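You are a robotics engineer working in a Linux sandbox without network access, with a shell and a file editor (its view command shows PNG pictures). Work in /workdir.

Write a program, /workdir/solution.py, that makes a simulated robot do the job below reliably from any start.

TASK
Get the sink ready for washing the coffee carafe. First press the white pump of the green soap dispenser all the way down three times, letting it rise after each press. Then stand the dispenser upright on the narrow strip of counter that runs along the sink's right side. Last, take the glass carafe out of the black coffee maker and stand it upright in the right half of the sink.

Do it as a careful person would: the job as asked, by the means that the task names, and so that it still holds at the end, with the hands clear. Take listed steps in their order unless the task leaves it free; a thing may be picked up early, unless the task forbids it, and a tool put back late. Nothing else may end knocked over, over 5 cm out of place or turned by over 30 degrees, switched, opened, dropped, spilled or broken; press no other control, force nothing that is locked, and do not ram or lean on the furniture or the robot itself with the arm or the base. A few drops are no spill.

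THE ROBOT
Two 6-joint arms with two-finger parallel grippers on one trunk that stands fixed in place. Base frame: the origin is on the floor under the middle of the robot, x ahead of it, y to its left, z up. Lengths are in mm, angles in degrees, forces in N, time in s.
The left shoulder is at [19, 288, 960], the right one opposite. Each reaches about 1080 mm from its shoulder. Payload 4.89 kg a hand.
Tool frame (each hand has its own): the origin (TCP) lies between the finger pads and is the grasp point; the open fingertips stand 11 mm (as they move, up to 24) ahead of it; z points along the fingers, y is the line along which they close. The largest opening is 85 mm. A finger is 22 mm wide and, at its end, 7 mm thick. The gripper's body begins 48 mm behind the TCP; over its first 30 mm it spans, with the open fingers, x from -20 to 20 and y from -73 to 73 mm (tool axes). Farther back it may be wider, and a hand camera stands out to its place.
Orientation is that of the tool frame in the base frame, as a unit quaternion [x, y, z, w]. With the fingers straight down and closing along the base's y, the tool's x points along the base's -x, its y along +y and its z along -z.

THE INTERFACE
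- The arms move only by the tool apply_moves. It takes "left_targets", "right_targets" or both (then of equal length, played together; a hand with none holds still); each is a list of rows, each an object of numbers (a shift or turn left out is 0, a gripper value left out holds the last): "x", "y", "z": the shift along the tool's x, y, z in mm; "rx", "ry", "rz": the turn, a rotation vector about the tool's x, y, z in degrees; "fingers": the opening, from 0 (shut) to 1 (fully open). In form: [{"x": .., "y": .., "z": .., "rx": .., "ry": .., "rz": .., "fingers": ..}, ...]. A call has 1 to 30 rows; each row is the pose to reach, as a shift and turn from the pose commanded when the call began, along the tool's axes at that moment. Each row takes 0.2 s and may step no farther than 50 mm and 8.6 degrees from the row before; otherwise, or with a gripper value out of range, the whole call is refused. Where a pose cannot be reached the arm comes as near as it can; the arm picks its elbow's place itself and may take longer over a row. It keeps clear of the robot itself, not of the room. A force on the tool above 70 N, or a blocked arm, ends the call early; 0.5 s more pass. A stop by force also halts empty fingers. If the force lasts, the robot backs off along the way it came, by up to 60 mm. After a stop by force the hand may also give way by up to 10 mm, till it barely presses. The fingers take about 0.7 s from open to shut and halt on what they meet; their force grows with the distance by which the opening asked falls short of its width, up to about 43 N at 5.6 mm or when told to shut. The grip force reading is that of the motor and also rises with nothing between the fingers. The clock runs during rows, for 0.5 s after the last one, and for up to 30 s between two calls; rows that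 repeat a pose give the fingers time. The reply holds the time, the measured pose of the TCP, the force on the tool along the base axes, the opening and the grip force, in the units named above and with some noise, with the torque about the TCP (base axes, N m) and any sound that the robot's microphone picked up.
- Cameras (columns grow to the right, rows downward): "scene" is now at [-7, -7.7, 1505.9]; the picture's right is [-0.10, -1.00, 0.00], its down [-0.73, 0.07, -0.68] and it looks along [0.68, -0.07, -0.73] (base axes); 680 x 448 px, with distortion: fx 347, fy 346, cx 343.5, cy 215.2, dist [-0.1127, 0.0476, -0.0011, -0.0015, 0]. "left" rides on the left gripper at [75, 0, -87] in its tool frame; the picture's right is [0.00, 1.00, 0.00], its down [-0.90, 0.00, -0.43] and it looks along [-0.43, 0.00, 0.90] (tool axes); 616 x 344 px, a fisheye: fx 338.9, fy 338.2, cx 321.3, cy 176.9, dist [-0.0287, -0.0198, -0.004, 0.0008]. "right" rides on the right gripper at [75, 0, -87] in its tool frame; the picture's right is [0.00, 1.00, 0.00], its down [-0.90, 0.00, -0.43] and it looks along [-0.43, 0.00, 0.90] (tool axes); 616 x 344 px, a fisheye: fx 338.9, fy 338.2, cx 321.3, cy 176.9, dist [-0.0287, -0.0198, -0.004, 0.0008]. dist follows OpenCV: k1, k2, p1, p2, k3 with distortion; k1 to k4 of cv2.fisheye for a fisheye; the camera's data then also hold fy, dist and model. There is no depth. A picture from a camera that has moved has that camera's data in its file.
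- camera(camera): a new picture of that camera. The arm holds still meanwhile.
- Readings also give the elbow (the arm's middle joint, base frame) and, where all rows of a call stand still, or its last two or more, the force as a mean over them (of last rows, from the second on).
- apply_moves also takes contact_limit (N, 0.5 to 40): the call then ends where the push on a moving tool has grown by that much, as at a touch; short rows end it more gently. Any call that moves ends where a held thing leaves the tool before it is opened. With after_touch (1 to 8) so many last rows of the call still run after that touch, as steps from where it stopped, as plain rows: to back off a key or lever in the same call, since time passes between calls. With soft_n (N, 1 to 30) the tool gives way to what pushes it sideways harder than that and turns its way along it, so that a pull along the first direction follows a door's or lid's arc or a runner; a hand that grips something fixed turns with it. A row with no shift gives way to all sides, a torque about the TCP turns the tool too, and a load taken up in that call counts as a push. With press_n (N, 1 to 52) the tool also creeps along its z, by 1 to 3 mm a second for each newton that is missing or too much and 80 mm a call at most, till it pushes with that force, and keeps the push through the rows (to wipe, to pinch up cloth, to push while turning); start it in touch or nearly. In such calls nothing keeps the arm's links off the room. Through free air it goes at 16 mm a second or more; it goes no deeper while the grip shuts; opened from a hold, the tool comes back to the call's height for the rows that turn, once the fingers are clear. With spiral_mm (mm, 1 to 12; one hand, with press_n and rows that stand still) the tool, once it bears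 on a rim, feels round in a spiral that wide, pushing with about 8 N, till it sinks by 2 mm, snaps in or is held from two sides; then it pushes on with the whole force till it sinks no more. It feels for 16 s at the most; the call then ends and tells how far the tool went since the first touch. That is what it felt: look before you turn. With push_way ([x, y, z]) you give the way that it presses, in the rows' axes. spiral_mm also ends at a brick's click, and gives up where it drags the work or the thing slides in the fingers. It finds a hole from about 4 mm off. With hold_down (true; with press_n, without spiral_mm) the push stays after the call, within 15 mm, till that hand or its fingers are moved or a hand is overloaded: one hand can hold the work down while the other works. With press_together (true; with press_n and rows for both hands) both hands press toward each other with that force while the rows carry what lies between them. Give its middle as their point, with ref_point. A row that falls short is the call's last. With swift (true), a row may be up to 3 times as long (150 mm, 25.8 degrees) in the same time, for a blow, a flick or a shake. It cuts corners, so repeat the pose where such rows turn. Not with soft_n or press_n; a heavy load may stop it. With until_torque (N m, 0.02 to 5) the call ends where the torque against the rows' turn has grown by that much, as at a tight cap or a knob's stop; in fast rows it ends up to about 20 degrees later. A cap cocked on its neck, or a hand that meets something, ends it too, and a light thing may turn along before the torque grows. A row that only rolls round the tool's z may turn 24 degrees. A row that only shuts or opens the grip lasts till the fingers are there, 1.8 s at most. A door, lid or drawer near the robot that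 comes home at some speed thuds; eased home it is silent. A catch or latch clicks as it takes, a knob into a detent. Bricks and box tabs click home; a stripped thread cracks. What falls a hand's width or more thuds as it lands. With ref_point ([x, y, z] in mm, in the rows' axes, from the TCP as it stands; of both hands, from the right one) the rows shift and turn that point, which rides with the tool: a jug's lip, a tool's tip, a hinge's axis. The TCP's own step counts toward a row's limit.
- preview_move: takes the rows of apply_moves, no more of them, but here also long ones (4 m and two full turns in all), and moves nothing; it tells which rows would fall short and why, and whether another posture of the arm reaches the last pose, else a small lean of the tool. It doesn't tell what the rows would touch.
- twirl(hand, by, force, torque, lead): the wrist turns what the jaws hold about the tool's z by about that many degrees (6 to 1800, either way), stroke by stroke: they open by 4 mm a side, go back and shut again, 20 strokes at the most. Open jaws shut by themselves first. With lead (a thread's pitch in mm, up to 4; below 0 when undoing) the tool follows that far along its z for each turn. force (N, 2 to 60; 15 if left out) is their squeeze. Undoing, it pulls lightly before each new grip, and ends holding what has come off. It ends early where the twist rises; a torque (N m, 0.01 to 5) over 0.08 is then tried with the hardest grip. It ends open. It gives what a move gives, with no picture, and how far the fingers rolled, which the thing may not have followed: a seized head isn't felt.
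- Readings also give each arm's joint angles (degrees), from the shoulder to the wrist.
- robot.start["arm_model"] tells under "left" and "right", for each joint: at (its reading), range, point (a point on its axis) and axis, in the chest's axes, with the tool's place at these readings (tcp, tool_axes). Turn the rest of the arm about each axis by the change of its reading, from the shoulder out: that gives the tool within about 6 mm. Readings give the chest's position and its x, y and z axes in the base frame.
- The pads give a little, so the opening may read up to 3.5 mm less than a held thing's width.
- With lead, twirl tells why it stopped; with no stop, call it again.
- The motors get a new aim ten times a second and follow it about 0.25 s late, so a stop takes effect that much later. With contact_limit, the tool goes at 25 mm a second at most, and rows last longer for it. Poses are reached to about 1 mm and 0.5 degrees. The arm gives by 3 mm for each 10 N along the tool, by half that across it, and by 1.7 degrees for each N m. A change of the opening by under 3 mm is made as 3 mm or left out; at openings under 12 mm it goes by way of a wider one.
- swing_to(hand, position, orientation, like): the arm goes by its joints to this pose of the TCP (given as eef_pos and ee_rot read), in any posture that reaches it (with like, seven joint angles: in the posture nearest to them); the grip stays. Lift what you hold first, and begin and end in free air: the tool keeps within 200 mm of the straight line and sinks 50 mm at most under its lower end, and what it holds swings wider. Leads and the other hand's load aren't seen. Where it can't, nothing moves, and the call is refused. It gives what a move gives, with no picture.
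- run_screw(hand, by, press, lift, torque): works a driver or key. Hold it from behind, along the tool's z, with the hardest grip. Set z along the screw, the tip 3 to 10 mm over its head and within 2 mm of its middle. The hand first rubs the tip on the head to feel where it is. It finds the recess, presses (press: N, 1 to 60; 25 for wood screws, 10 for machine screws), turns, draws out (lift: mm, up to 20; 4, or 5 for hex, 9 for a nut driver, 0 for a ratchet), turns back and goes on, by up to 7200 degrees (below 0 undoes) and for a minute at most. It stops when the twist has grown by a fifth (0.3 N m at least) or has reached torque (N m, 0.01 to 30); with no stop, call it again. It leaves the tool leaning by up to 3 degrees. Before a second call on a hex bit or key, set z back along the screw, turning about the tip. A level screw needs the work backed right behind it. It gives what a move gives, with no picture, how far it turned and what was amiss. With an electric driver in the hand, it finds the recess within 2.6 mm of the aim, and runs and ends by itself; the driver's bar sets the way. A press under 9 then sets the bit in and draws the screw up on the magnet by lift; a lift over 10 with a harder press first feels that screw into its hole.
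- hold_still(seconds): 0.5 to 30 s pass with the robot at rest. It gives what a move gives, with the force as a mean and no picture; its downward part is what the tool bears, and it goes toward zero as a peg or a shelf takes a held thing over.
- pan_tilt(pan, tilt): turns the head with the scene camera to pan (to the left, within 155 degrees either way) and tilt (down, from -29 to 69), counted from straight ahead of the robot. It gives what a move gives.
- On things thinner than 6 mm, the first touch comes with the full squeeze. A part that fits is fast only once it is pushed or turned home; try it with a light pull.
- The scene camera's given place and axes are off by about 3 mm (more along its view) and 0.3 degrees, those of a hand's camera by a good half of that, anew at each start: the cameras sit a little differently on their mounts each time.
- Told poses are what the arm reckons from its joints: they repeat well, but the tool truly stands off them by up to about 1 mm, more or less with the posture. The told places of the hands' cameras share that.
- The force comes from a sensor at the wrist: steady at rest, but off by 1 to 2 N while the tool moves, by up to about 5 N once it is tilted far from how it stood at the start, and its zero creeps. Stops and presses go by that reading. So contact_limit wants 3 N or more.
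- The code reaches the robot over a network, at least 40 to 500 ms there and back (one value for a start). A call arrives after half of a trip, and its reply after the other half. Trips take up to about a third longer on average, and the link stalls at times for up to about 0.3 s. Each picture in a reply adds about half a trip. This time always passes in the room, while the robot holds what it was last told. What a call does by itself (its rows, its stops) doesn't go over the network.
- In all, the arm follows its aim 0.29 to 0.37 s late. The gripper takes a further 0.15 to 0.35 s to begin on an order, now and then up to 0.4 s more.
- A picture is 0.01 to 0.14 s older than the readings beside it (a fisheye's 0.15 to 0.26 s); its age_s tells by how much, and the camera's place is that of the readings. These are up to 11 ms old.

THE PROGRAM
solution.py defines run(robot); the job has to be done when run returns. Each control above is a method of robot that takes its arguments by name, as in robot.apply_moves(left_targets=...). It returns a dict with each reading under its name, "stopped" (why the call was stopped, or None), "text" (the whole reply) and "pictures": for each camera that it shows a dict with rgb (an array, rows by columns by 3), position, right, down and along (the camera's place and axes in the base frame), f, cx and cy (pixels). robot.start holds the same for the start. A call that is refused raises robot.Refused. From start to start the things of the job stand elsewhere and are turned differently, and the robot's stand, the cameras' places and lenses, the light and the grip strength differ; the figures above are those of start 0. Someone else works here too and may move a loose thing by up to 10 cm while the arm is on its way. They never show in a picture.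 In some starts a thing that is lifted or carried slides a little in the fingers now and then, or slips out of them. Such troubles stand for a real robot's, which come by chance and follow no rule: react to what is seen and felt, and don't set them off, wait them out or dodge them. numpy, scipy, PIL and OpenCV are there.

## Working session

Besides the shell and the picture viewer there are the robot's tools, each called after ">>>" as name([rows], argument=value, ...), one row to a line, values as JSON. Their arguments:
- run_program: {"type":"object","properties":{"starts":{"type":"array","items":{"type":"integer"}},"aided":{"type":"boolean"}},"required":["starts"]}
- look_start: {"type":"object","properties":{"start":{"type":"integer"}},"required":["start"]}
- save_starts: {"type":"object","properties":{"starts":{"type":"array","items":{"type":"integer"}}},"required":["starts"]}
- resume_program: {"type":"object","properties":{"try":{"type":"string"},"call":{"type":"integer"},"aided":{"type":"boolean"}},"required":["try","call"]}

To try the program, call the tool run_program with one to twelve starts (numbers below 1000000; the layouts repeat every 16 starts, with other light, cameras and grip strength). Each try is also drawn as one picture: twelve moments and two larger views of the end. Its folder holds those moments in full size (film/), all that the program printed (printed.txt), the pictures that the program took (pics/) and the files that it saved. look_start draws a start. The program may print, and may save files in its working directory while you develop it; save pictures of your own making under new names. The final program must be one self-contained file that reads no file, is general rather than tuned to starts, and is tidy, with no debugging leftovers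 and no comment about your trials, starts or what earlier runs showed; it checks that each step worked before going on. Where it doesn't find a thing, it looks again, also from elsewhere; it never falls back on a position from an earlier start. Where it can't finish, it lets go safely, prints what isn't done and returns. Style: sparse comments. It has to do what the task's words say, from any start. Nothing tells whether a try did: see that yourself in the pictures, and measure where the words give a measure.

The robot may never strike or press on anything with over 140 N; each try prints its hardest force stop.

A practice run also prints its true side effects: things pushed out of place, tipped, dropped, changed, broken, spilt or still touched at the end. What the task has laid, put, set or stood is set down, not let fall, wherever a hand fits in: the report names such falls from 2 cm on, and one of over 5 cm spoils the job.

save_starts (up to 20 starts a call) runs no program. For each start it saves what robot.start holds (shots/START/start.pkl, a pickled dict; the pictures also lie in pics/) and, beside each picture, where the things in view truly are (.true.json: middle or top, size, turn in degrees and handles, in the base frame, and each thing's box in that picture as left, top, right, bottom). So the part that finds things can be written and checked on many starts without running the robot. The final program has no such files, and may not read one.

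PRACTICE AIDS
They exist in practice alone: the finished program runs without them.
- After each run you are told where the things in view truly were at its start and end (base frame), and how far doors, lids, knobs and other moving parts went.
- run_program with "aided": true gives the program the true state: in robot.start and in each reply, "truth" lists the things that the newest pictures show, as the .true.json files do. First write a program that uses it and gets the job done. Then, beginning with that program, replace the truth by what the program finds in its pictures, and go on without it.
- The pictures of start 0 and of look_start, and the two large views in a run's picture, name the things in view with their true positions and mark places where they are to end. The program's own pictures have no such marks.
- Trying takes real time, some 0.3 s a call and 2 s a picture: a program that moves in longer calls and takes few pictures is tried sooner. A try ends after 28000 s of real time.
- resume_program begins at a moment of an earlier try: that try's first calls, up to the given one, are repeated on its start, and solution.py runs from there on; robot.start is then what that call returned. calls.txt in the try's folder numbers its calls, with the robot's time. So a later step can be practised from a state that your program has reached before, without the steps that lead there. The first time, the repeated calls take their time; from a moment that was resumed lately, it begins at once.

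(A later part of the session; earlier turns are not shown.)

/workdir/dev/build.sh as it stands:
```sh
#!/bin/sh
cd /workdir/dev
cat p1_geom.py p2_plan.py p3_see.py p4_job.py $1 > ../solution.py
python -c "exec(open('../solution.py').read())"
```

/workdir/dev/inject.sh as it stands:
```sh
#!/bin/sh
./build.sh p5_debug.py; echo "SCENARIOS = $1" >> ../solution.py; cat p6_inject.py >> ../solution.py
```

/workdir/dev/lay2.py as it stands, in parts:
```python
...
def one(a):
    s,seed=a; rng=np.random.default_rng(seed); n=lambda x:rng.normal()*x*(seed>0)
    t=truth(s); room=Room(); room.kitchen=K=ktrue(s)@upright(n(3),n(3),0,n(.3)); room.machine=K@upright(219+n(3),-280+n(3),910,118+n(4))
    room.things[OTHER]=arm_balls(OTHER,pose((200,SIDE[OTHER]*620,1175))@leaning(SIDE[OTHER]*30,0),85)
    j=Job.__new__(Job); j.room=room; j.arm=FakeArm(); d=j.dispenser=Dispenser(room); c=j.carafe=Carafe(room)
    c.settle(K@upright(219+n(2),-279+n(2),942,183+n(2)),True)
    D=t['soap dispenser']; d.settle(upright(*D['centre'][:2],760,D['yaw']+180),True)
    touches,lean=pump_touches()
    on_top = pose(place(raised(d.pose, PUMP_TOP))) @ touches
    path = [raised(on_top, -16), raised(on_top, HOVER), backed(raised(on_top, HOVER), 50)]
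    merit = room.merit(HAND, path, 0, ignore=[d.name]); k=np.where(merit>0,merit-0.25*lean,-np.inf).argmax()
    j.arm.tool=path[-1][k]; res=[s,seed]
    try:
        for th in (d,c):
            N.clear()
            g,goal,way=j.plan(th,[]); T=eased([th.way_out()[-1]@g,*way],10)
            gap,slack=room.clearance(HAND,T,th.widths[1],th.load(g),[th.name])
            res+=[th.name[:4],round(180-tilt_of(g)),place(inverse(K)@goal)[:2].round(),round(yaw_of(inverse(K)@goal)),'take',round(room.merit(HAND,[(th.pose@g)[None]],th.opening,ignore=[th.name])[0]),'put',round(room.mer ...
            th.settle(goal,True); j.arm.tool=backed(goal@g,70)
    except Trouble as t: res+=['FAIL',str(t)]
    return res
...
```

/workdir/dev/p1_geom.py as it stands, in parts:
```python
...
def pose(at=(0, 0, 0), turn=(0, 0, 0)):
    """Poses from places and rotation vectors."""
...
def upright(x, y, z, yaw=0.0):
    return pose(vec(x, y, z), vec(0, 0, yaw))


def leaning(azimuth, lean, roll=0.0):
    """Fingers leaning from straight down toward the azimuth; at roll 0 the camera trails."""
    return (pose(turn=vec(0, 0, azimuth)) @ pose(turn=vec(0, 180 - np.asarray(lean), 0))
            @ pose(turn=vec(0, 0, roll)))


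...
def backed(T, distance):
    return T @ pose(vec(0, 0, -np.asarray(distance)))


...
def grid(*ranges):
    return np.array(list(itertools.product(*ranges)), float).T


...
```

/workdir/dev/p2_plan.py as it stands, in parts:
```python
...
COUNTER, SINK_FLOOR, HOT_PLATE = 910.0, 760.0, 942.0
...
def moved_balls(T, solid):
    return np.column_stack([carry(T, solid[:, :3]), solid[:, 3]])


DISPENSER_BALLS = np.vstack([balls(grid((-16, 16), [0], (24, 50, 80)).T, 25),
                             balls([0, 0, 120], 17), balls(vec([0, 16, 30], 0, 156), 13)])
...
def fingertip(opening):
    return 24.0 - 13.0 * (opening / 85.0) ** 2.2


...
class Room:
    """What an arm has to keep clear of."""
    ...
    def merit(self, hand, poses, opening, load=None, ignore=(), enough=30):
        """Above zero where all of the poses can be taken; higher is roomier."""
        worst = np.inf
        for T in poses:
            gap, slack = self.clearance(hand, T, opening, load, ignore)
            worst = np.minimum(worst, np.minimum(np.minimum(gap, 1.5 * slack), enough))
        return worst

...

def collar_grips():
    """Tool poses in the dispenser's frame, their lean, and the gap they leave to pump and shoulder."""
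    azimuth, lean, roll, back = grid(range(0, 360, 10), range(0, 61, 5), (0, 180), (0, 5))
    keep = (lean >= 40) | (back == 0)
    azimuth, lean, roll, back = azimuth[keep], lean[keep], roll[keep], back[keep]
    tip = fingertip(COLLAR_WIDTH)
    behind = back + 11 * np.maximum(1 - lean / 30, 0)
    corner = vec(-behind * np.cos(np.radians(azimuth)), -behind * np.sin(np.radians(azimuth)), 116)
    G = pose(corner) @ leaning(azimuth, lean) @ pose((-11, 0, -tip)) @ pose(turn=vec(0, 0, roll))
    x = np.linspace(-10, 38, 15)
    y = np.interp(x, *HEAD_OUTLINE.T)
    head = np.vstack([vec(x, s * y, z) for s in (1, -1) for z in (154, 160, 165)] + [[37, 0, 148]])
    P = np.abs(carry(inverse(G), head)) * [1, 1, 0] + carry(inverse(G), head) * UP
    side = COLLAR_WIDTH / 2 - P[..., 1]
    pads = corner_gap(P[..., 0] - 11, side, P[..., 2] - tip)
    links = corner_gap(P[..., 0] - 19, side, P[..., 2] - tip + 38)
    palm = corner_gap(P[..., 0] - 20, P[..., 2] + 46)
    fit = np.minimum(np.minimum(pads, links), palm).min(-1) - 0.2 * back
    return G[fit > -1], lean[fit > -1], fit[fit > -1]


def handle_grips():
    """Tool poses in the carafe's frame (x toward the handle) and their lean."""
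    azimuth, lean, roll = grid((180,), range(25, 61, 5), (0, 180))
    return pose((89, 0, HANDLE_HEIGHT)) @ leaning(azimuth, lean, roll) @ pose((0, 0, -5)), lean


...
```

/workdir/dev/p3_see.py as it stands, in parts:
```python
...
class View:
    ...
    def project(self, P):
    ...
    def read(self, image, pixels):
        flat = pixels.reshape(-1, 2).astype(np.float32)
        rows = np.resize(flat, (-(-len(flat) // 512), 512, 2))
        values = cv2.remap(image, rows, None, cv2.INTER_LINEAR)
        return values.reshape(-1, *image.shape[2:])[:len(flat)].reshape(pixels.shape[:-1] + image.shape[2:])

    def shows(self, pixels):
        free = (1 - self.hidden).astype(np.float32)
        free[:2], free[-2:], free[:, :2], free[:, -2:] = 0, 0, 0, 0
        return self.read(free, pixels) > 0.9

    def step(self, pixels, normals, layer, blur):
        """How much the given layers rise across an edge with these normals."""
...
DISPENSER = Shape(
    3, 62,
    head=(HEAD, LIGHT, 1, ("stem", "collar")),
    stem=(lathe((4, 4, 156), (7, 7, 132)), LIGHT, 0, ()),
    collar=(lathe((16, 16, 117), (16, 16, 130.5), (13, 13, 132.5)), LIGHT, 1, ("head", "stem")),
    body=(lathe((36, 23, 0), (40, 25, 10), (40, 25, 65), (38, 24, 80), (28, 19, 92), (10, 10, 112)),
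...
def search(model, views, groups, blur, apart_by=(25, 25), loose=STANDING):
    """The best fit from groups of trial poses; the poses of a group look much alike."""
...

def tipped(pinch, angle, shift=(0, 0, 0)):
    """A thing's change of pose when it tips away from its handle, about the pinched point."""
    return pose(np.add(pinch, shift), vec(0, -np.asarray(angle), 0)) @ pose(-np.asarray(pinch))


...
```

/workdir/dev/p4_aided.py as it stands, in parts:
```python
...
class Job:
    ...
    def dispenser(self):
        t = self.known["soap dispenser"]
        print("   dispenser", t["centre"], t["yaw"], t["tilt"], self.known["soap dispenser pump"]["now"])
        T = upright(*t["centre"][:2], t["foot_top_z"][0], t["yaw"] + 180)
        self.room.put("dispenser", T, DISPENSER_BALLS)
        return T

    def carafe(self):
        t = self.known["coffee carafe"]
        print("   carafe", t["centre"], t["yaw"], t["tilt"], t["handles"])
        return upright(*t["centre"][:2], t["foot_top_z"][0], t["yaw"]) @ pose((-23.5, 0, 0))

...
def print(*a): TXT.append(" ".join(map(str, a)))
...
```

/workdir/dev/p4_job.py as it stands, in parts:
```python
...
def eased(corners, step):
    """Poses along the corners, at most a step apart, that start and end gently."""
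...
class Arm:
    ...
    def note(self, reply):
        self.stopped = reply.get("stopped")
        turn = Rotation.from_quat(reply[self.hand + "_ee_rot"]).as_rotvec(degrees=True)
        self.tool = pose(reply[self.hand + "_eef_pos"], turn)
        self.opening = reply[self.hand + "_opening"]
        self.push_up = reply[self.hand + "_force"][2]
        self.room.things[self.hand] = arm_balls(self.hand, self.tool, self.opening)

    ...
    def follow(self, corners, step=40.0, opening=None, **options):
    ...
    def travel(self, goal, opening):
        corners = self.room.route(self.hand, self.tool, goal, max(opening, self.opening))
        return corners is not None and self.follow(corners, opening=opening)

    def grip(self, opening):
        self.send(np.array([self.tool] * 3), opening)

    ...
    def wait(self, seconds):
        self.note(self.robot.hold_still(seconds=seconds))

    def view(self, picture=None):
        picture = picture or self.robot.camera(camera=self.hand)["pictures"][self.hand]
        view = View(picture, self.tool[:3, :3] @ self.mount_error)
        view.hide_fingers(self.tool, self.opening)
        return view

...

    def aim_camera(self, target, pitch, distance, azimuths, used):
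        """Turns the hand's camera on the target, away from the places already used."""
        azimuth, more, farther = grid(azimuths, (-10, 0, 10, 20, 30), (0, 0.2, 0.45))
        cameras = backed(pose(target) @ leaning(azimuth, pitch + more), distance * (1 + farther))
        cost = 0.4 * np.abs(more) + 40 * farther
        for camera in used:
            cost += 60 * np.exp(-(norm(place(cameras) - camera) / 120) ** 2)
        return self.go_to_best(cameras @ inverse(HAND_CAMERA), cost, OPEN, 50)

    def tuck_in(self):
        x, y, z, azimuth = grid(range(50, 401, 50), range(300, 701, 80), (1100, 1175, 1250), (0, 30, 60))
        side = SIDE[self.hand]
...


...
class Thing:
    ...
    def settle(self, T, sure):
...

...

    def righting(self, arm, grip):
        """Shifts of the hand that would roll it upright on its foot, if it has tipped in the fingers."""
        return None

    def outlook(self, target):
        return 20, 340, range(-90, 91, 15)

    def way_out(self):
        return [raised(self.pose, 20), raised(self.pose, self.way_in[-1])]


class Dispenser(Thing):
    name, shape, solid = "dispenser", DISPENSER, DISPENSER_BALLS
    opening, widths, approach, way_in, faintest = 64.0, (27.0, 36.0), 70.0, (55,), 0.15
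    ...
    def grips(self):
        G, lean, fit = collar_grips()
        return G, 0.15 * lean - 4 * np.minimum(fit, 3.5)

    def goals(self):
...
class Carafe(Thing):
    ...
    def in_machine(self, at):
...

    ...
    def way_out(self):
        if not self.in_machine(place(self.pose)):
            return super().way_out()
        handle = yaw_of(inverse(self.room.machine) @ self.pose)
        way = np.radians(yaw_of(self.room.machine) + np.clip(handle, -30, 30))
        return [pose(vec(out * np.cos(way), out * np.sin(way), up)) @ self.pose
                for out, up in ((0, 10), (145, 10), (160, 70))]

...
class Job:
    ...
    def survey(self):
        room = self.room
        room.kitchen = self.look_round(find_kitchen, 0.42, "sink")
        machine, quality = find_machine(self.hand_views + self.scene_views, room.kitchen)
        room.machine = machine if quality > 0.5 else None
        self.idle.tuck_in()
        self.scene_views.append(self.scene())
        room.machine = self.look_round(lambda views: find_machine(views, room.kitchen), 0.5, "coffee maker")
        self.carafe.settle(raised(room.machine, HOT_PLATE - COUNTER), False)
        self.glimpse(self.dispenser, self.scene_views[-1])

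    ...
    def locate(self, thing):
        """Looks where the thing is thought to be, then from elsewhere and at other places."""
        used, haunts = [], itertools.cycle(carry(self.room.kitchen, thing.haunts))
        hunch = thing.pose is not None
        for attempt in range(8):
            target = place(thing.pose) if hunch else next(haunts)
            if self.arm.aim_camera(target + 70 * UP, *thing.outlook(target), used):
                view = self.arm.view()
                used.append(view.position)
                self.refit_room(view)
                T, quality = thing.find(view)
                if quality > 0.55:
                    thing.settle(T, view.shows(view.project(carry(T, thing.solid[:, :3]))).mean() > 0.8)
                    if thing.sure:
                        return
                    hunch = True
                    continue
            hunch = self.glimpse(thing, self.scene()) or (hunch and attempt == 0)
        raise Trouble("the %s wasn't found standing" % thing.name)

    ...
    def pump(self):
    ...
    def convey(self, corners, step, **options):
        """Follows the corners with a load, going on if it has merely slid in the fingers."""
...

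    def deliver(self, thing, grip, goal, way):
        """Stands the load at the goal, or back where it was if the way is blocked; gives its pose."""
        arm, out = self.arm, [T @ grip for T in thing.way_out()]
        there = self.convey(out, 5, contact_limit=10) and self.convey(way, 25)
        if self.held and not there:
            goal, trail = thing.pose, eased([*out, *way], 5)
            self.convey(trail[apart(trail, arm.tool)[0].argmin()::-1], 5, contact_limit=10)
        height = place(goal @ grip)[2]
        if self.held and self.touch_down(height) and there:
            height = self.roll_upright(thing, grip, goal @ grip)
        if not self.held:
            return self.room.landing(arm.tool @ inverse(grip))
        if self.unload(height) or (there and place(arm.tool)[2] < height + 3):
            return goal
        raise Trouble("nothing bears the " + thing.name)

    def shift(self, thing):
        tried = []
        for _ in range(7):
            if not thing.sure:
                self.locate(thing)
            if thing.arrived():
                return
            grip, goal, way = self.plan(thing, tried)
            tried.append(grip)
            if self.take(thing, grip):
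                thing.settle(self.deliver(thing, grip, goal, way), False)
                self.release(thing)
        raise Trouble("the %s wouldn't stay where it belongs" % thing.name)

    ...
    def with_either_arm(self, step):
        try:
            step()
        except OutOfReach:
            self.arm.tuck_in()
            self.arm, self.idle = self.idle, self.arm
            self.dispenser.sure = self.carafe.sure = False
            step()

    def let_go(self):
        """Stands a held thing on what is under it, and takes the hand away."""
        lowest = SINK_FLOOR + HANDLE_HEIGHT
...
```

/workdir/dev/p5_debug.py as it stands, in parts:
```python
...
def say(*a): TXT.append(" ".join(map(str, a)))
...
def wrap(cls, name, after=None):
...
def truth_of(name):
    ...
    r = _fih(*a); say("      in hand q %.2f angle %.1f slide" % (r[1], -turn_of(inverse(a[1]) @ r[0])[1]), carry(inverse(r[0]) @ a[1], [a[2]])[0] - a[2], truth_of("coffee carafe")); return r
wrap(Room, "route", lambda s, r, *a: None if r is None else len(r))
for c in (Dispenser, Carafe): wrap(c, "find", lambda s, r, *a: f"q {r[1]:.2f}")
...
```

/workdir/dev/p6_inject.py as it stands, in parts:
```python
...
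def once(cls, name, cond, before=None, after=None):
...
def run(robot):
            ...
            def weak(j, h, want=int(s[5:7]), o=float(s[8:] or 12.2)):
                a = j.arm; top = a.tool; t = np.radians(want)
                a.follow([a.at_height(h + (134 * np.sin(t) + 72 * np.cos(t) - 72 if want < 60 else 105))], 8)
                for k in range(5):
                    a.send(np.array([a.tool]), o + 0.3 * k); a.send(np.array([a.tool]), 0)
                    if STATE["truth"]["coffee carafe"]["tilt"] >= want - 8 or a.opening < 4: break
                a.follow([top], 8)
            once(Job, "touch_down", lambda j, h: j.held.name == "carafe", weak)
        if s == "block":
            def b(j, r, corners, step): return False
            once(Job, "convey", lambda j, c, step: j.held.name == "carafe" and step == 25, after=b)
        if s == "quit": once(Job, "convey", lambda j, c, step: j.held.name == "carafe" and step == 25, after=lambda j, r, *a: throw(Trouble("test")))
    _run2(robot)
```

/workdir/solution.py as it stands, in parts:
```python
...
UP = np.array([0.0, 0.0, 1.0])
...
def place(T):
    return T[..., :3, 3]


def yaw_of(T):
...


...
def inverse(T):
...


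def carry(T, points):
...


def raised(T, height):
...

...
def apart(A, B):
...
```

```bash
cd /workdir/dev
cp p2_plan.py p2_plan.v5; cp p3_see.py p3_see.v5; cat > probe6.py <<'E'


def run(robot):
    np.set_printoptions(precision=1, suppress=True)
    room = Room(); arm = Arm.__new__(Arm); arm.robot, arm.hand, arm.room = robot, "left", room
    arm.note(robot.start); arm.mount_error = np.zeros(3); room.kitchen = upright(530, 415, 0, 0)
    def true():
        t = [t for t in robot.camera(camera="left")["truth"] if t["name"] == "soap dispenser"][0]
        return upright(*t["centre"][:2], 760, t["yaw"] + 180), t
    D, t = true(); arm.follow([backed(arm.tool, 70)], 10)
    for az, lean, zs in PROBES:
        room.things["d"] = moved_balls(D, DISPENSER_BALLS)
        G = lambda z, r: D @ pose((0, 0, z)) @ leaning(az, lean) @ pose((-11 * (lean > 0), 0, -fingertip(30))) @ pose(turn=(0, 0, r))
        m = [room.merit("left", [np.array([G(zs[-1], r)]), np.array([backed(G(zs[0], r), 70)])], 64, ignore=["d"])[0] for r in (0, 180)]
        r = 180 * int(np.argmax(m))
        if max(m) < 3 or not arm.travel(backed(G(zs[0], r), 70), 64): print("skip", az, lean, m); continue
        for z in zs:
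            ok = arm.follow([G(z, r)], 5, contact_limit=5); arm.grip(0); arm.wait(0.5); o, f = arm.opening, arm.push_up
            D, t = true(); arm.grip(o + 3); arm.grip(64)
            print(az, lean, r, "z", z, ok, "opening", o, "push", f, t["centre"], t["yaw"], t["tilt"])
        arm.follow([backed(arm.tool, 70)], 10)
PROBES = [(180, 0, (110, 104, 100, 97)), (225, 40, (110, 104, 100, 96)), (270, 45, (110, 106, 103, 100, 96))]
E
./build.sh probe6.py
```

```text
(no output)
```

>>> resume_program(try="030_start214", call=40, aided=true)

```text
start 214: the program ran to its end; ended at 171 s after 54 calls; force stops 0; side effects: none; picture: runs/032_start214/film.png
truly, at the start (base frame, mm): soap dispenser pump middle [637.0, 628.0, 918.0], slid to -0.0 (shut 0.0, open 13.0); soap dispenser middle [642.0, 620.0, 828.0], turned -58.0 degrees; sink counter top [530.0, 415.0, 910.0], turned -90.0 degrees; coffee carafe middle [727.0, 135.0, 997.0], turned -177.0 degrees; kitchen sink top [590.0, 639.0, 760.0], turned -90.0 degrees; coffee maker lid middle [765.0, 106.0, 1161.0], turned to -0.0 degrees (shut 0.0, open 58.0); lid middle [825.0, 422.0, 1153.0], turned -75.0 degrees; paper towel roll middle [775.0, 305.0, 1057.0], turned -90.0 degrees; lid middle [830.0, 535.0, 1096.0], turned -80.0 degrees; soap refill bottle middle [825.0, 422.0, 1034.0], turned -75.0 degrees; drip coffee maker middle [763.0, 107.0, 1032.0], turned -152.0 degrees
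truly, at the end (base frame, mm): soap dispenser pump middle [630.0, 638.0, 918.0], slid to -0.0 (shut 0.0, open 13.0); soap dispenser middle [637.0, 631.0, 828.0], turned -44.0 degrees; sink counter top [530.0, 415.0, 910.0], turned -90.0 degrees; coffee carafe middle [727.0, 135.0, 997.0], turned -177.0 degrees; kitchen sink top [590.0, 639.0, 760.0], turned -90.0 degrees; sink stopper middle [832.0, 650.0, 932.0], turned -90.0 degrees; dish soap bottle middle [830.0, 535.0, 1007.0], turned -80.0 degrees; lid middle [830.0, 535.0, 1096.0], turned -80.0 degrees; soap refill bottle middle [825.0, 422.0, 1034.0], turned -75.0 degrees; faucet lever middle [832.0, 837.0, 1125.0], turned to -0.0 degrees (shut 0.0, open 28.0); lid middle [825.0, 422.0, 1153.0], turned -75.0 degrees; paper towel roll middle [775.0, 305.0, 1057.0], turned -90.0 degrees; coffee maker switch middle [711.0, 206.0, 927.0], turned to -0.0 degrees (shut 0.0, open 14.0); drip coffee maker cord middle [846.0, 282.0, 1055.0]
truly, parts that move: soap dispenser pump slides from 0 (shut) to 13 (open) mm: -0 at the start, -0 to 6.5 on the way, -0 at the end; coffee maker lid turns from 0 (shut) to 58 (open) degrees: -0 at the start, -0 to -0 on the way, -0 at the end; coffee maker switch turns from 0 (shut) to 14 (open) degrees: -0 at the start, -0 to -0 on the way, -0 at the end; faucet lever turns from 0 (shut) to 28 (open) degrees: -0 at the start, -0 to -0 on the way, -0 at the end
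180 0 0 z 110 True opening 30.8 push 0.1 [643.0, 620.0, 828.0] -58.0 0
180 0 0 z 104 True opening 30.8 push 0.5 [643.0, 620.0, 829.0] -58.0 0
180 0 0 z 100 True opening 30.4 push 0.7 [643.0, 620.0, 829.0] -58.0 0
180 0 0 z 97 True opening 32.3 push 0.5 [643.0, 620.0, 828.0] -58.0 0
225 40 0 z 110 True opening 37.9 push 4.5 [640.0, 625.0, 831.0] -54.0 6
225 40 0 z 104 False opening 40.5 push 6.1 [639.0, 626.0, 830.0] -52.0 5
225 40 0 z 100 False opening 40.0 push 6.5 [638.0, 626.0, 830.0] -50.0 5
225 40 0 z 96 False opening 40.0 push 6.2 [638.0, 626.0, 830.0] -47.0 4
skip 270 45 [np.float64(0.11723136901855469), np.float64(1.3675188607110869)]
```

```bash
cd /workdir/dev; sed -i 's/^PROBES = .*/PROBES = [(320, 35, (110, 106, 103, 100)), (295, 40, (110, 106, 103, 100)), (275, 50, (110, 106, 103))]/; s/if max(m) < 3/if max(m) < -3/' probe6.py; python - <<'E'
s=open('/workdir/dev/p2_plan.py').read()
s=s.replace('''    azimuth, lean, roll, back = grid(range(0, 360, 10), range(0, 61, 5), (0, 180), (0, 5))
    keep = (lean >= 40) | (back == 0)
    azimuth, lean, roll, back = azimuth[keep], lean[keep], roll[keep], back[keep]
''','''    choices = grid(range(0, 360, 10), range(0, 61, 5), (0, 180), (0, 5), (104, 110, 116))
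    azimuth, lean, roll, back, height = choices[:, (choices[1] >= 40) | (choices[3] == 0)]
''').replace("-behind * np.sin(np.radians(azimuth)), 116)","-behind * np.sin(np.radians(azimuth)), height)")
open('/workdir/dev/p2_plan.py','w').write(s)
E
cat > t27.py <<'E'
from dev import *
src=open('p2_plan.py').read()
i=src.index('def collar_grips'); j=src.index('def handle_grips')
exec(src[i:j].replace("return G[fit > -1], lean[fit > -1], fit[fit > -1]","return azimuth,lean,roll,back,height,fit"))
az,lean,roll,back,h,fit=collar_grips()
for H in (104,110,116):
    print('height',H, (fit[h==H]>-1).sum())
    for l in range(0,61,5):
        print('%2d'%l,' '.join('%3d'%min(9,max(-9,round(fit[(h==H)&(lean==l)&(az==a)].max()))) for a in range(0,181,10)))
E
python t27.py; ./build.sh probe6.py
```

```text
height 104 638
 0   4   3   1  -2  -5  -8  -9  -9  -9  -9  -9  -9  -9  -8  -5  -2   1   3   4
 5   4   3   1  -2  -4  -6  -9  -9  -9  -9  -9  -9  -9  -9  -6  -3   0   3   4
10   4   3   1  -1  -3  -6  -8  -9  -9  -9  -9  -9  -9  -9  -8  -5  -1   3   4
15   4   3   2  -1  -3  -5  -7  -9  -9  -9  -9  -9  -9  -9  -9  -6  -1   3   3
20   4   3   2   0  -2  -4  -6  -7  -9  -9  -9  -9  -9  -9  -9  -7  -2   1   1
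25   4   3   2   0  -1  -3  -4  -7  -8  -9  -9  -9  -9  -9  -9  -8  -3  -2  -2
30   4   3   2   1  -1  -2  -4  -5  -7  -9  -9  -9  -9  -9  -9  -8  -3  -3  -3
35   4   3   2   2   1   0  -2  -3  -5  -7  -9  -9  -9  -9  -9  -8  -3  -3  -3
40   4   3   3   3   4   3   3   1   0  -1  -4  -9  -9  -9  -9  -8  -3   0   0
45   5   5   5   6   7   6   6   5   4   2   0  -5  -9  -9  -9  -8  -3   1   1
50   8   8   8   9   9   9   9   8   7   5   3  -1  -4  -8  -9  -8  -3   2   3
55   9   9   9   9   9   9   9   9   9   9   7   3  -1  -4  -7  -5  -3   2   6
60   9   9   9   9   9   9   9   9   9   9   9   6   3  -1  -5  -3  -2   3   8
height 110 648
 0   4   3   1  -2  -5  -8  -9  -9  -9  -9  -9  -9  -9  -8  -5  -2   1   3   4
 5   4   3   1  -2  -4  -6  -9  -9  -9  -9  -9  -9  -9  -9  -6  -3   0   3   4
10   4   3   1  -1  -3  -6  -8  -9  -9  -9  -9  -9  -9  -9  -8  -4  -1   3   4
15   4   3   1  -1  -3  -5  -7  -9  -9  -9  -9  -9  -9  -9  -8  -5  -1   3   4
20   4   3   2   0  -2  -4  -6  -7  -9  -9  -9  -9  -9  -9  -9  -6  -2   3   4
25   4   3   2   0  -1  -3  -4  -7  -8  -9  -9  -9  -9  -9  -9  -7  -2   3   4
30   4   3   2   1  -1  -2  -4  -5  -7  -9  -9  -9  -9  -9  -9  -8  -3   2   2
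35   4   3   2   2   1   0  -2  -3  -5  -7  -9  -9  -9  -9  -9  -8  -3   2   2
40   4   3   3   3   4   3   3   1   0  -1  -4  -9  -9  -9  -9  -8  -3   2   4
45   5   5   5   6   7   6   6   5   4   2   0  -5  -9  -9  -9  -8  -3   3   4
50   8   8   8   9   9   9   9   8   7   5   3  -1  -5  -9  -9  -8  -3   3   5
55   9   9   9   9   9   9   9   9   9   9   7   1  -3  -7  -7  -8  -3   3   6
60   9   9   9   9   9   9   9   9   9   9   9   4  -1  -5  -6  -6  -3   3   7
height 116 628
 0   4   3   1  -2  -5  -8  -9  -9  -9  -9  -9  -9  -9  -8  -5  -2   1   3   4
 5   4   3   1  -2  -4  -6  -9  -9  -9  -9  -9  -9  -9  -9  -6  -3   0   3   4
10   4   3   1  -1  -3  -6  -8  -9  -9  -9  -9  -9  -9  -9  -7  -3   0   3   4
15   4   3   1  -1  -3  -5  -7  -7  -9  -9  -9  -9  -9  -9  -8  -5  -1   3   4
20   4   3   2   0  -2  -4  -6  -7  -8  -9  -9  -9  -9  -9  -9  -6  -1   3   4
25   4   3   2   0  -1  -3  -4  -6  -7  -9  -9  -9  -9  -9  -9  -6  -2   3   4
30   4   3   2   1  -1  -2  -4  -4  -6  -9  -9  -9  -9  -9  -9  -7  -3   3   4
35   4   3   2   2   1   0  -2  -3  -4  -6  -9  -9  -9  -9  -9  -8  -3   3   4
40   4   3   3   3   4   3   3   1  -1  -2  -5  -9  -9  -9  -9  -8  -3   3   4
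45   4   5   4   5   6   6   5   4   3   1  -1  -6  -9  -9  -9  -8  -3   3   5
50   6   6   6   7   8   7   7   6   5   4   1  -3  -7  -9  -9  -8  -3   3   5
55   8   8   8   9   9   9   9   8   7   6   2  -1  -5  -8  -9  -8  -3   3   6
60   9   9   9   9   9   9   9   9   9   7   4   1  -2  -5  -7  -6  -3   3   7
```

>>> resume_program(try="030_start214", call=40, aided=true)

```text
start 214: the program ran to its end; ended at 170 s after 54 calls; force stops 0; side effects: none; picture: runs/033_start214/film.png
truly, at the start (base frame, mm): soap dispenser pump middle [637.0, 628.0, 918.0], slid to -0.0 (shut 0.0, open 13.0); soap dispenser middle [642.0, 620.0, 828.0], turned -58.0 degrees; sink counter top [530.0, 415.0, 910.0], turned -90.0 degrees; coffee carafe middle [727.0, 135.0, 997.0], turned -177.0 degrees; kitchen sink top [590.0, 639.0, 760.0], turned -90.0 degrees; coffee maker lid middle [765.0, 106.0, 1161.0], turned to -0.0 degrees (shut 0.0, open 58.0); lid middle [825.0, 422.0, 1153.0], turned -75.0 degrees; paper towel roll middle [775.0, 305.0, 1057.0], turned -90.0 degrees; lid middle [830.0, 535.0, 1096.0], turned -80.0 degrees; soap refill bottle middle [825.0, 422.0, 1034.0], turned -75.0 degrees; drip coffee maker middle [763.0, 107.0, 1032.0], turned -152.0 degrees
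truly, at the end (base frame, mm): soap dispenser pump middle [637.0, 629.0, 918.0], slid to -0.0 (shut 0.0, open 13.0); soap dispenser middle [642.0, 621.0, 828.0], turned -58.0 degrees; sink counter top [530.0, 415.0, 910.0], turned -90.0 degrees; coffee carafe middle [727.0, 135.0, 997.0], turned -177.0 degrees; kitchen sink top [590.0, 639.0, 760.0], turned -90.0 degrees; dish soap bottle middle [830.0, 535.0, 1007.0], turned -80.0 degrees; sink stopper middle [832.0, 650.0, 932.0], turned -90.0 degrees; soap refill bottle middle [825.0, 422.0, 1034.0], turned -75.0 degrees; lid middle [830.0, 535.0, 1096.0], turned -80.0 degrees; paper towel roll middle [775.0, 305.0, 1057.0], turned -90.0 degrees; lid middle [825.0, 422.0, 1153.0], turned -75.0 degrees; coffee maker switch middle [711.0, 206.0, 927.0], turned to -0.0 degrees (shut 0.0, open 14.0); drip coffee maker cord middle [846.0, 282.0, 1055.0]
truly, parts that move: soap dispenser pump slides from 0 (shut) to 13 (open) mm: -0 at the start, -0 to -0 on the way, -0 at the end; coffee maker lid turns from 0 (shut) to 58 (open) degrees: -0 at the start, -0 to -0 on the way, -0 at the end; coffee maker switch turns from 0 (shut) to 14 (open) degrees: -0 at the start, -0 to -0 on the way, -0 at the end
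320 35 180 z 110 True opening 30.8 push -1.6 [643.0, 620.0, 829.0] -58.0 0
320 35 180 z 106 True opening 30.8 push -2.0 [643.0, 620.0, 829.0] -58.0 0
320 35 180 z 103 True opening 30.4 push -1.5 [643.0, 620.0, 829.0] -58.0 0
320 35 180 z 100 True opening 32.8 push -1.6 [643.0, 620.0, 829.0] -58.0 0
295 40 180 z 110 True opening 30.4 push -2.2 [643.0, 620.0, 829.0] -58.0 0
295 40 180 z 106 True opening 30.4 push -1.8 [643.0, 620.0, 829.0] -58.0 0
295 40 180 z 103 True opening 30.4 push 0.4 [643.0, 620.0, 829.0] -58.0 0
295 40 180 z 100 True opening 32.3 push 0.7 [642.0, 621.0, 828.0] -58.0 0
skip 275 50 [np.float64(-7.7353515625), np.float64(-7.7353515625)]
```

```bash
cd /workdir/dev; python - <<'E'
def sub(f,*pairs):
    s=open(f).read()
    for a,b in pairs:
        assert s.count(a)==1,(f,a,s.count(a)); s=s.replace(a,b)
    open(f,'w').write(s)
sub('p2_plan.py',
('(104, 110, 116))','(105, 111))'),
('''"""Tool poses in the dispenser's frame, their lean, and the gap they leave to pump and shoulder."""''',
 '''"""Tool poses in the dispenser's frame, their lean, the fingertips' height and the gap to the pump."""'''),
('return G[fit > -1], lean[fit > -1], fit[fit > -1]','return (column[fit > -1] for column in (G, lean, height, fit))'))
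sub('p3_see.py',
('''def tipped(pinch''','''def find_held_dispenser(view, T):
    return search(DISPENSER, [view], [raised(T, -np.arange(0, 31, 2))], 3, (5, 90), (2, 2, 8, 2, 2, 3))


def tipped(pinch'''))
sub('p4_job.py',
('''    def aim_camera(self, target, pitch, distance, azimuths, used):
        """Turns the hand's camera on the target, away from the places already used."""
        azimuth, more, farther = grid(azimuths, (-10, 0, 10, 20, 30), (0, 0.2, 0.45))
        cameras = backed(pose(target) @ leaning(azimuth, pitch + more), distance * (1 + farther))
        cost = 0.4 * np.abs(more) + 40 * farther
''','''    def aim_camera(self, target, used, pitch, distance, azimuth=0.0, askew_cost=0.0):
        """Turns the hand's camera on the target, away from the places already used."""
        askew, more, farther = grid(range(-90, 91, 15), (-10, 0, 10, 20, 30), (0, 0.2, 0.45))
        cameras = backed(pose(target) @ leaning(azimuth + askew, pitch + more), distance * (1 + farther))
        cost = askew_cost * np.abs(askew) + 0.4 * np.abs(more) + 40 * farther
'''),
('''    def righting(self, arm, grip):
        """Shifts''','''    def has_slid(self, arm, grip):
        """Whether it needs a fresh grip before it is carried any farther."""
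        return False

    def righting(self, arm, grip):
        """Shifts'''),
('''        return 20, 340, range(-90, 91, 15)

    def way_out(self):
        return [raised(self.pose, 20), raised(self.pose, self.way_in[-1])]
''','''        return 20, 340

    def plain_in(self, view):
        return view.shows(view.project(carry(self.pose, self.solid[:, :3]))).mean() > 0.8

    def way_out(self):
        return [raised(self.pose, self.way_in[-1])]
'''),
('''        G, lean, fit = collar_grips()
        return G, 0.15 * lean - 4 * np.minimum(fit, 3.5)
''','''        G, lean, height, fit = collar_grips()
        return G, 0.15 * lean + height - 4 * np.minimum(fit, 3.5)

    def has_slid(self, arm, grip):
        planned = arm.tool @ inverse(grip)
        T, quality = find_held_dispenser(arm.view(), planned)
        return arm.opening < self.widths[0] or (quality > 0.3 and place(planned)[2] - place(T)[2] > 8)
'''),
('''    def outlook(self, target):
        if self.in_machine(target):
            return 60, 320, yaw_of(self.room.machine) + np.arange(120, 271, 15)
        return 30, 380, range(-90, 91, 15)
''','''    def handle_side(self, most):
        """The way its handle points, brought to within so much of the machine's front."""
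        return yaw_of(self.room.machine) + np.clip(yaw_of(inverse(self.room.machine) @ self.pose), -most, most)

    def outlook(self, target):
        return (60, 320, self.handle_side(75) + 180, 0.8) if self.in_machine(target) else (30, 380)

    def plain_in(self, view):
        # The black handle is lost against the black machine unless the glass is behind it.
        x, y, _ = carry(inverse(self.pose), [view.position])[0]
        return super().plain_in(view) and (abs(y) < 0.4 * x or not self.in_machine(place(self.pose)))
'''),
('''        handle = yaw_of(inverse(self.room.machine) @ self.pose)
        way = np.radians(yaw_of(self.room.machine) + np.clip(handle, -30, 30))
''','''        way = np.radians(self.handle_side(30))
'''),
('''        self.carafe.settle(raised(room.machine, HOT_PLATE - COUNTER), False)
''','''        x, y, _ = place(room.machine)
        self.carafe.settle(upright(x, y, HOT_PLATE, np.degrees(np.arctan2(-y, -x))), False)
'''),
('''self.arm.aim_camera(target + 70 * UP, *thing.outlook(target), used):''','''self.arm.aim_camera(target + 70 * UP, used, *thing.outlook(target)):'''),
('''                    thing.settle(T, view.shows(view.project(carry(T, thing.solid[:, :3]))).mean() > 0.8)
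                    if thing.sure:
                        return
                    hunch = True
                    continue
''','''                    alike = last is not None and np.less(apart(last, T), (8, 8)).all()
                    thing.settle(T, False)
                    thing.sure, hunch, last = alike or thing.plain_in(view), True, T
                    if thing.sure:
                        return
                    continue
'''),
('''        hunch = thing.pose is not None
''','''        hunch, last = thing.pose is not None, None
'''),
('''    def deliver(self, thing, grip, goal, way):
        """Stands the load at the goal, or back where it was if the way is blocked; gives its pose."""
        arm, out = self.arm, [T @ grip for T in thing.way_out()]
        there = self.convey(out, 5, contact_limit=10) and self.convey(way, 25)
        if self.held and not there:
            goal, trail = thing.pose, eased([*out, *way], 5)
''','''    def deliver(self, thing, grip, goal, way, may_regrip):
        """Stands the load at the goal, or back where it was if it has slid or is blocked; gives its pose."""
        arm, out = self.arm, [T @ grip for T in thing.way_out()]
        lifted = self.convey(out, 5, contact_limit=10)
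        there = lifted and not (may_regrip and thing.has_slid(arm, grip)) and self.convey(way, 25)
        if self.held and not there:
            goal, trail = thing.pose, np.array([out[0], *eased([*out, *way], 5)])
'''),
('''self.deliver(thing, grip, goal, way), False)''','''self.deliver(thing, grip, goal, way, len(tried) < 4), False)'''),
('''        try:
            step()
        except OutOfReach:
            self.arm.tuck_in()
            self.arm, self.idle = self.idle, self.arm
            self.dispenser.sure = self.carafe.sure = False
            step()
''','''        for _ in range(2):
            with contextlib.suppress(OutOfReach):
                return step()
            self.arm.tuck_in()
            self.arm, self.idle = self.idle, self.arm
            self.dispenser.sure = self.carafe.sure = False
        return step()
'''))
sub('p5_debug.py',('wrap(Room, "route"','''_fid = find_held_dispenser
def find_held_dispenser(*a):
    r = _fid(*a); say("      in hand q %.2f dispenser moved" % r[1], place(r[0]) - place(a[1]), "planned foot %.1f" % place(a[1])[2], truth_of("soap dispenser")); return r
wrap(Room, "route"'''))
E
./build.sh && awk 'length>120' ../solution.py; sed -i "s/round(180-tilt_of(g)),place(inverse(K)@goal)/round(180-tilt_of(g)),'tip',round(carry(g,[[11,0,fingertip(30)],[-11,0,fingertip(30)]])[:,2].min()),place(inverse(K)@goal)/" lay2.py; python lay2.py "range(16)" 2 | sed -E 's/cara.*way/cara/' | cut -c1-120
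```

```text
0 0 disp 40 tip 105 [100.  -3.] -70 take 30 put 30 way 26 30 1 cara 25 23 1
0 1 disp 40 tip 105 [100.  -3.] -70 take 30 put 30 way 26 32 1 cara 24 23 1
1 0 disp 30 tip 105 [100.  -3.] 20 take 29 put 30 way 26 27 1 cara 25 20 1
1 1 disp 30 tip 105 [100.  -3.] 20 take 27 put 30 way 26 15 1 cara 25 18 1
2 0 disp 5 tip 105 [100.  -3.] 50 take 30 put 30 way 26 56 1 cara 22 19 1
2 1 disp 5 tip 105 [100.  -3.] 50 take 30 put 30 way 26 56 1 cara 21 14 1
3 0 disp 5 tip 105 [100.  -3.] -20 take 30 put 30 way 26 27 1 cara 23 21 1
3 1 disp 5 tip 105 [100.  -3.] -20 take 30 put 30 way 26 28 1 cara 23 20 1
4 0 disp 25 tip 105 [100.  -3.] 10 take 27 put 30 way 26 17 1 cara 25 20 1
4 1 disp 25 tip 105 [100.  -3.] 10 take 25 put 30 way 26 16 1 cara 25 18 1
5 0 disp 0 tip 105 [100.  -3.] 120 take 22 put 30 way 22 49 1 cara 22 23 1
5 1 disp 0 tip 105 [100.  -3.] 120 take 28 put 30 way 22 49 1 cara 22 23 1
6 0 disp 0 tip 105 [100.  -3.] 110 take 30 put 30 way 26 53 1 cara 22 17 1
6 1 disp 0 tip 105 [100.  -3.] 110 take 30 put 30 way 26 53 1 cara 22 17 1
7 0 disp 40 tip 105 [100.  -3.] -40 take 30 put 30 way 26 35 1 cara 23 21 1
7 1 disp 40 tip 105 [100.  -3.] -40 take 30 put 30 way 26 35 1 cara 23 20 1
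8 0 disp 5 tip 105 [100.  -3.] 90 take 30 put 30 way 26 63 1 cara 22 19 1
8 1 disp 5 tip 105 [100.  -3.] 90 take 30 put 30 way 26 63 1 cara 21 14 1
9 0 disp 5 tip 105 [100.  -3.] 110 take 30 put 30 way 26 48 1 cara 22 20 1
9 1 disp 5 tip 105 [100.  -3.] 110 take 30 put 30 way 26 48 1 cara 22 19 1
10 0 disp 5 tip 105 [100.  -3.] 180 take 30 put 30 way 26 44 1 cara 25 23 1
10 1 disp 5 tip 105 [100.  -3.] 180 take 30 put 30 way 26 44 1 cara 23 20 1
11 0 disp 40 tip 105 [100.  -3.] 0 take 30 put 30 way 26 26 1 cara 24 13 1
11 1 disp 40 tip 105 [100.  -3.] 0 take 30 put 30 way 26 25 1 cara 25 12 1
12 0 disp 30 tip 105 [60. -3.] -40 take 23 put 30 way 26 15 1 cara 26 13 1
12 1 disp 30 tip 105 [60. -3.] -30 take 23 put 24 way 26 13 1 cara 26 12 1
13 0 disp 40 tip 105 [100.  -3.] 40 take 30 put 30 way 26 43 1 cara 25 23 1
13 1 disp 40 tip 105 [100.  -3.] 40 take 30 put 30 way 26 42 1 cara 24 23 1
14 0 disp 30 tip 111 [100.  -3.] -170 take 30 put 30 way 26 14 1 cara 25 19 1
14 1 disp 30 tip 111 [100.  -3.] -170 take 30 put 30 way 26 13 1 cara 25 17 1
15 0 disp 30 tip 105 [60. -3.] -20 take 28 put 30 way 26 20 1 cara 25 8 1
15 1 disp 30 tip 105 [60. -3.] -20 take 28 put 30 way 26 20 1 cara 24 19 1
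```

```bash
cd /workdir/dev; python - <<'E'
s=open('p6_inject.py').read()
s=s.replace('''        if s == "block":''','''        if s[:5] == "slide":
            once(Arm, "grip", lambda a, o: o == 0, lambda a, o, n=float(s[5:]): a.follow([raised(a.tool, n)], 4))
        if s == "block":''')
open('p6_inject.py','w').write(s)
E
./inject.sh '{11:"", 12:"", 14:"slide12", 5:"slide18", 7:"slide13", 0:"slide5"}'
```

```text
(no output)
```

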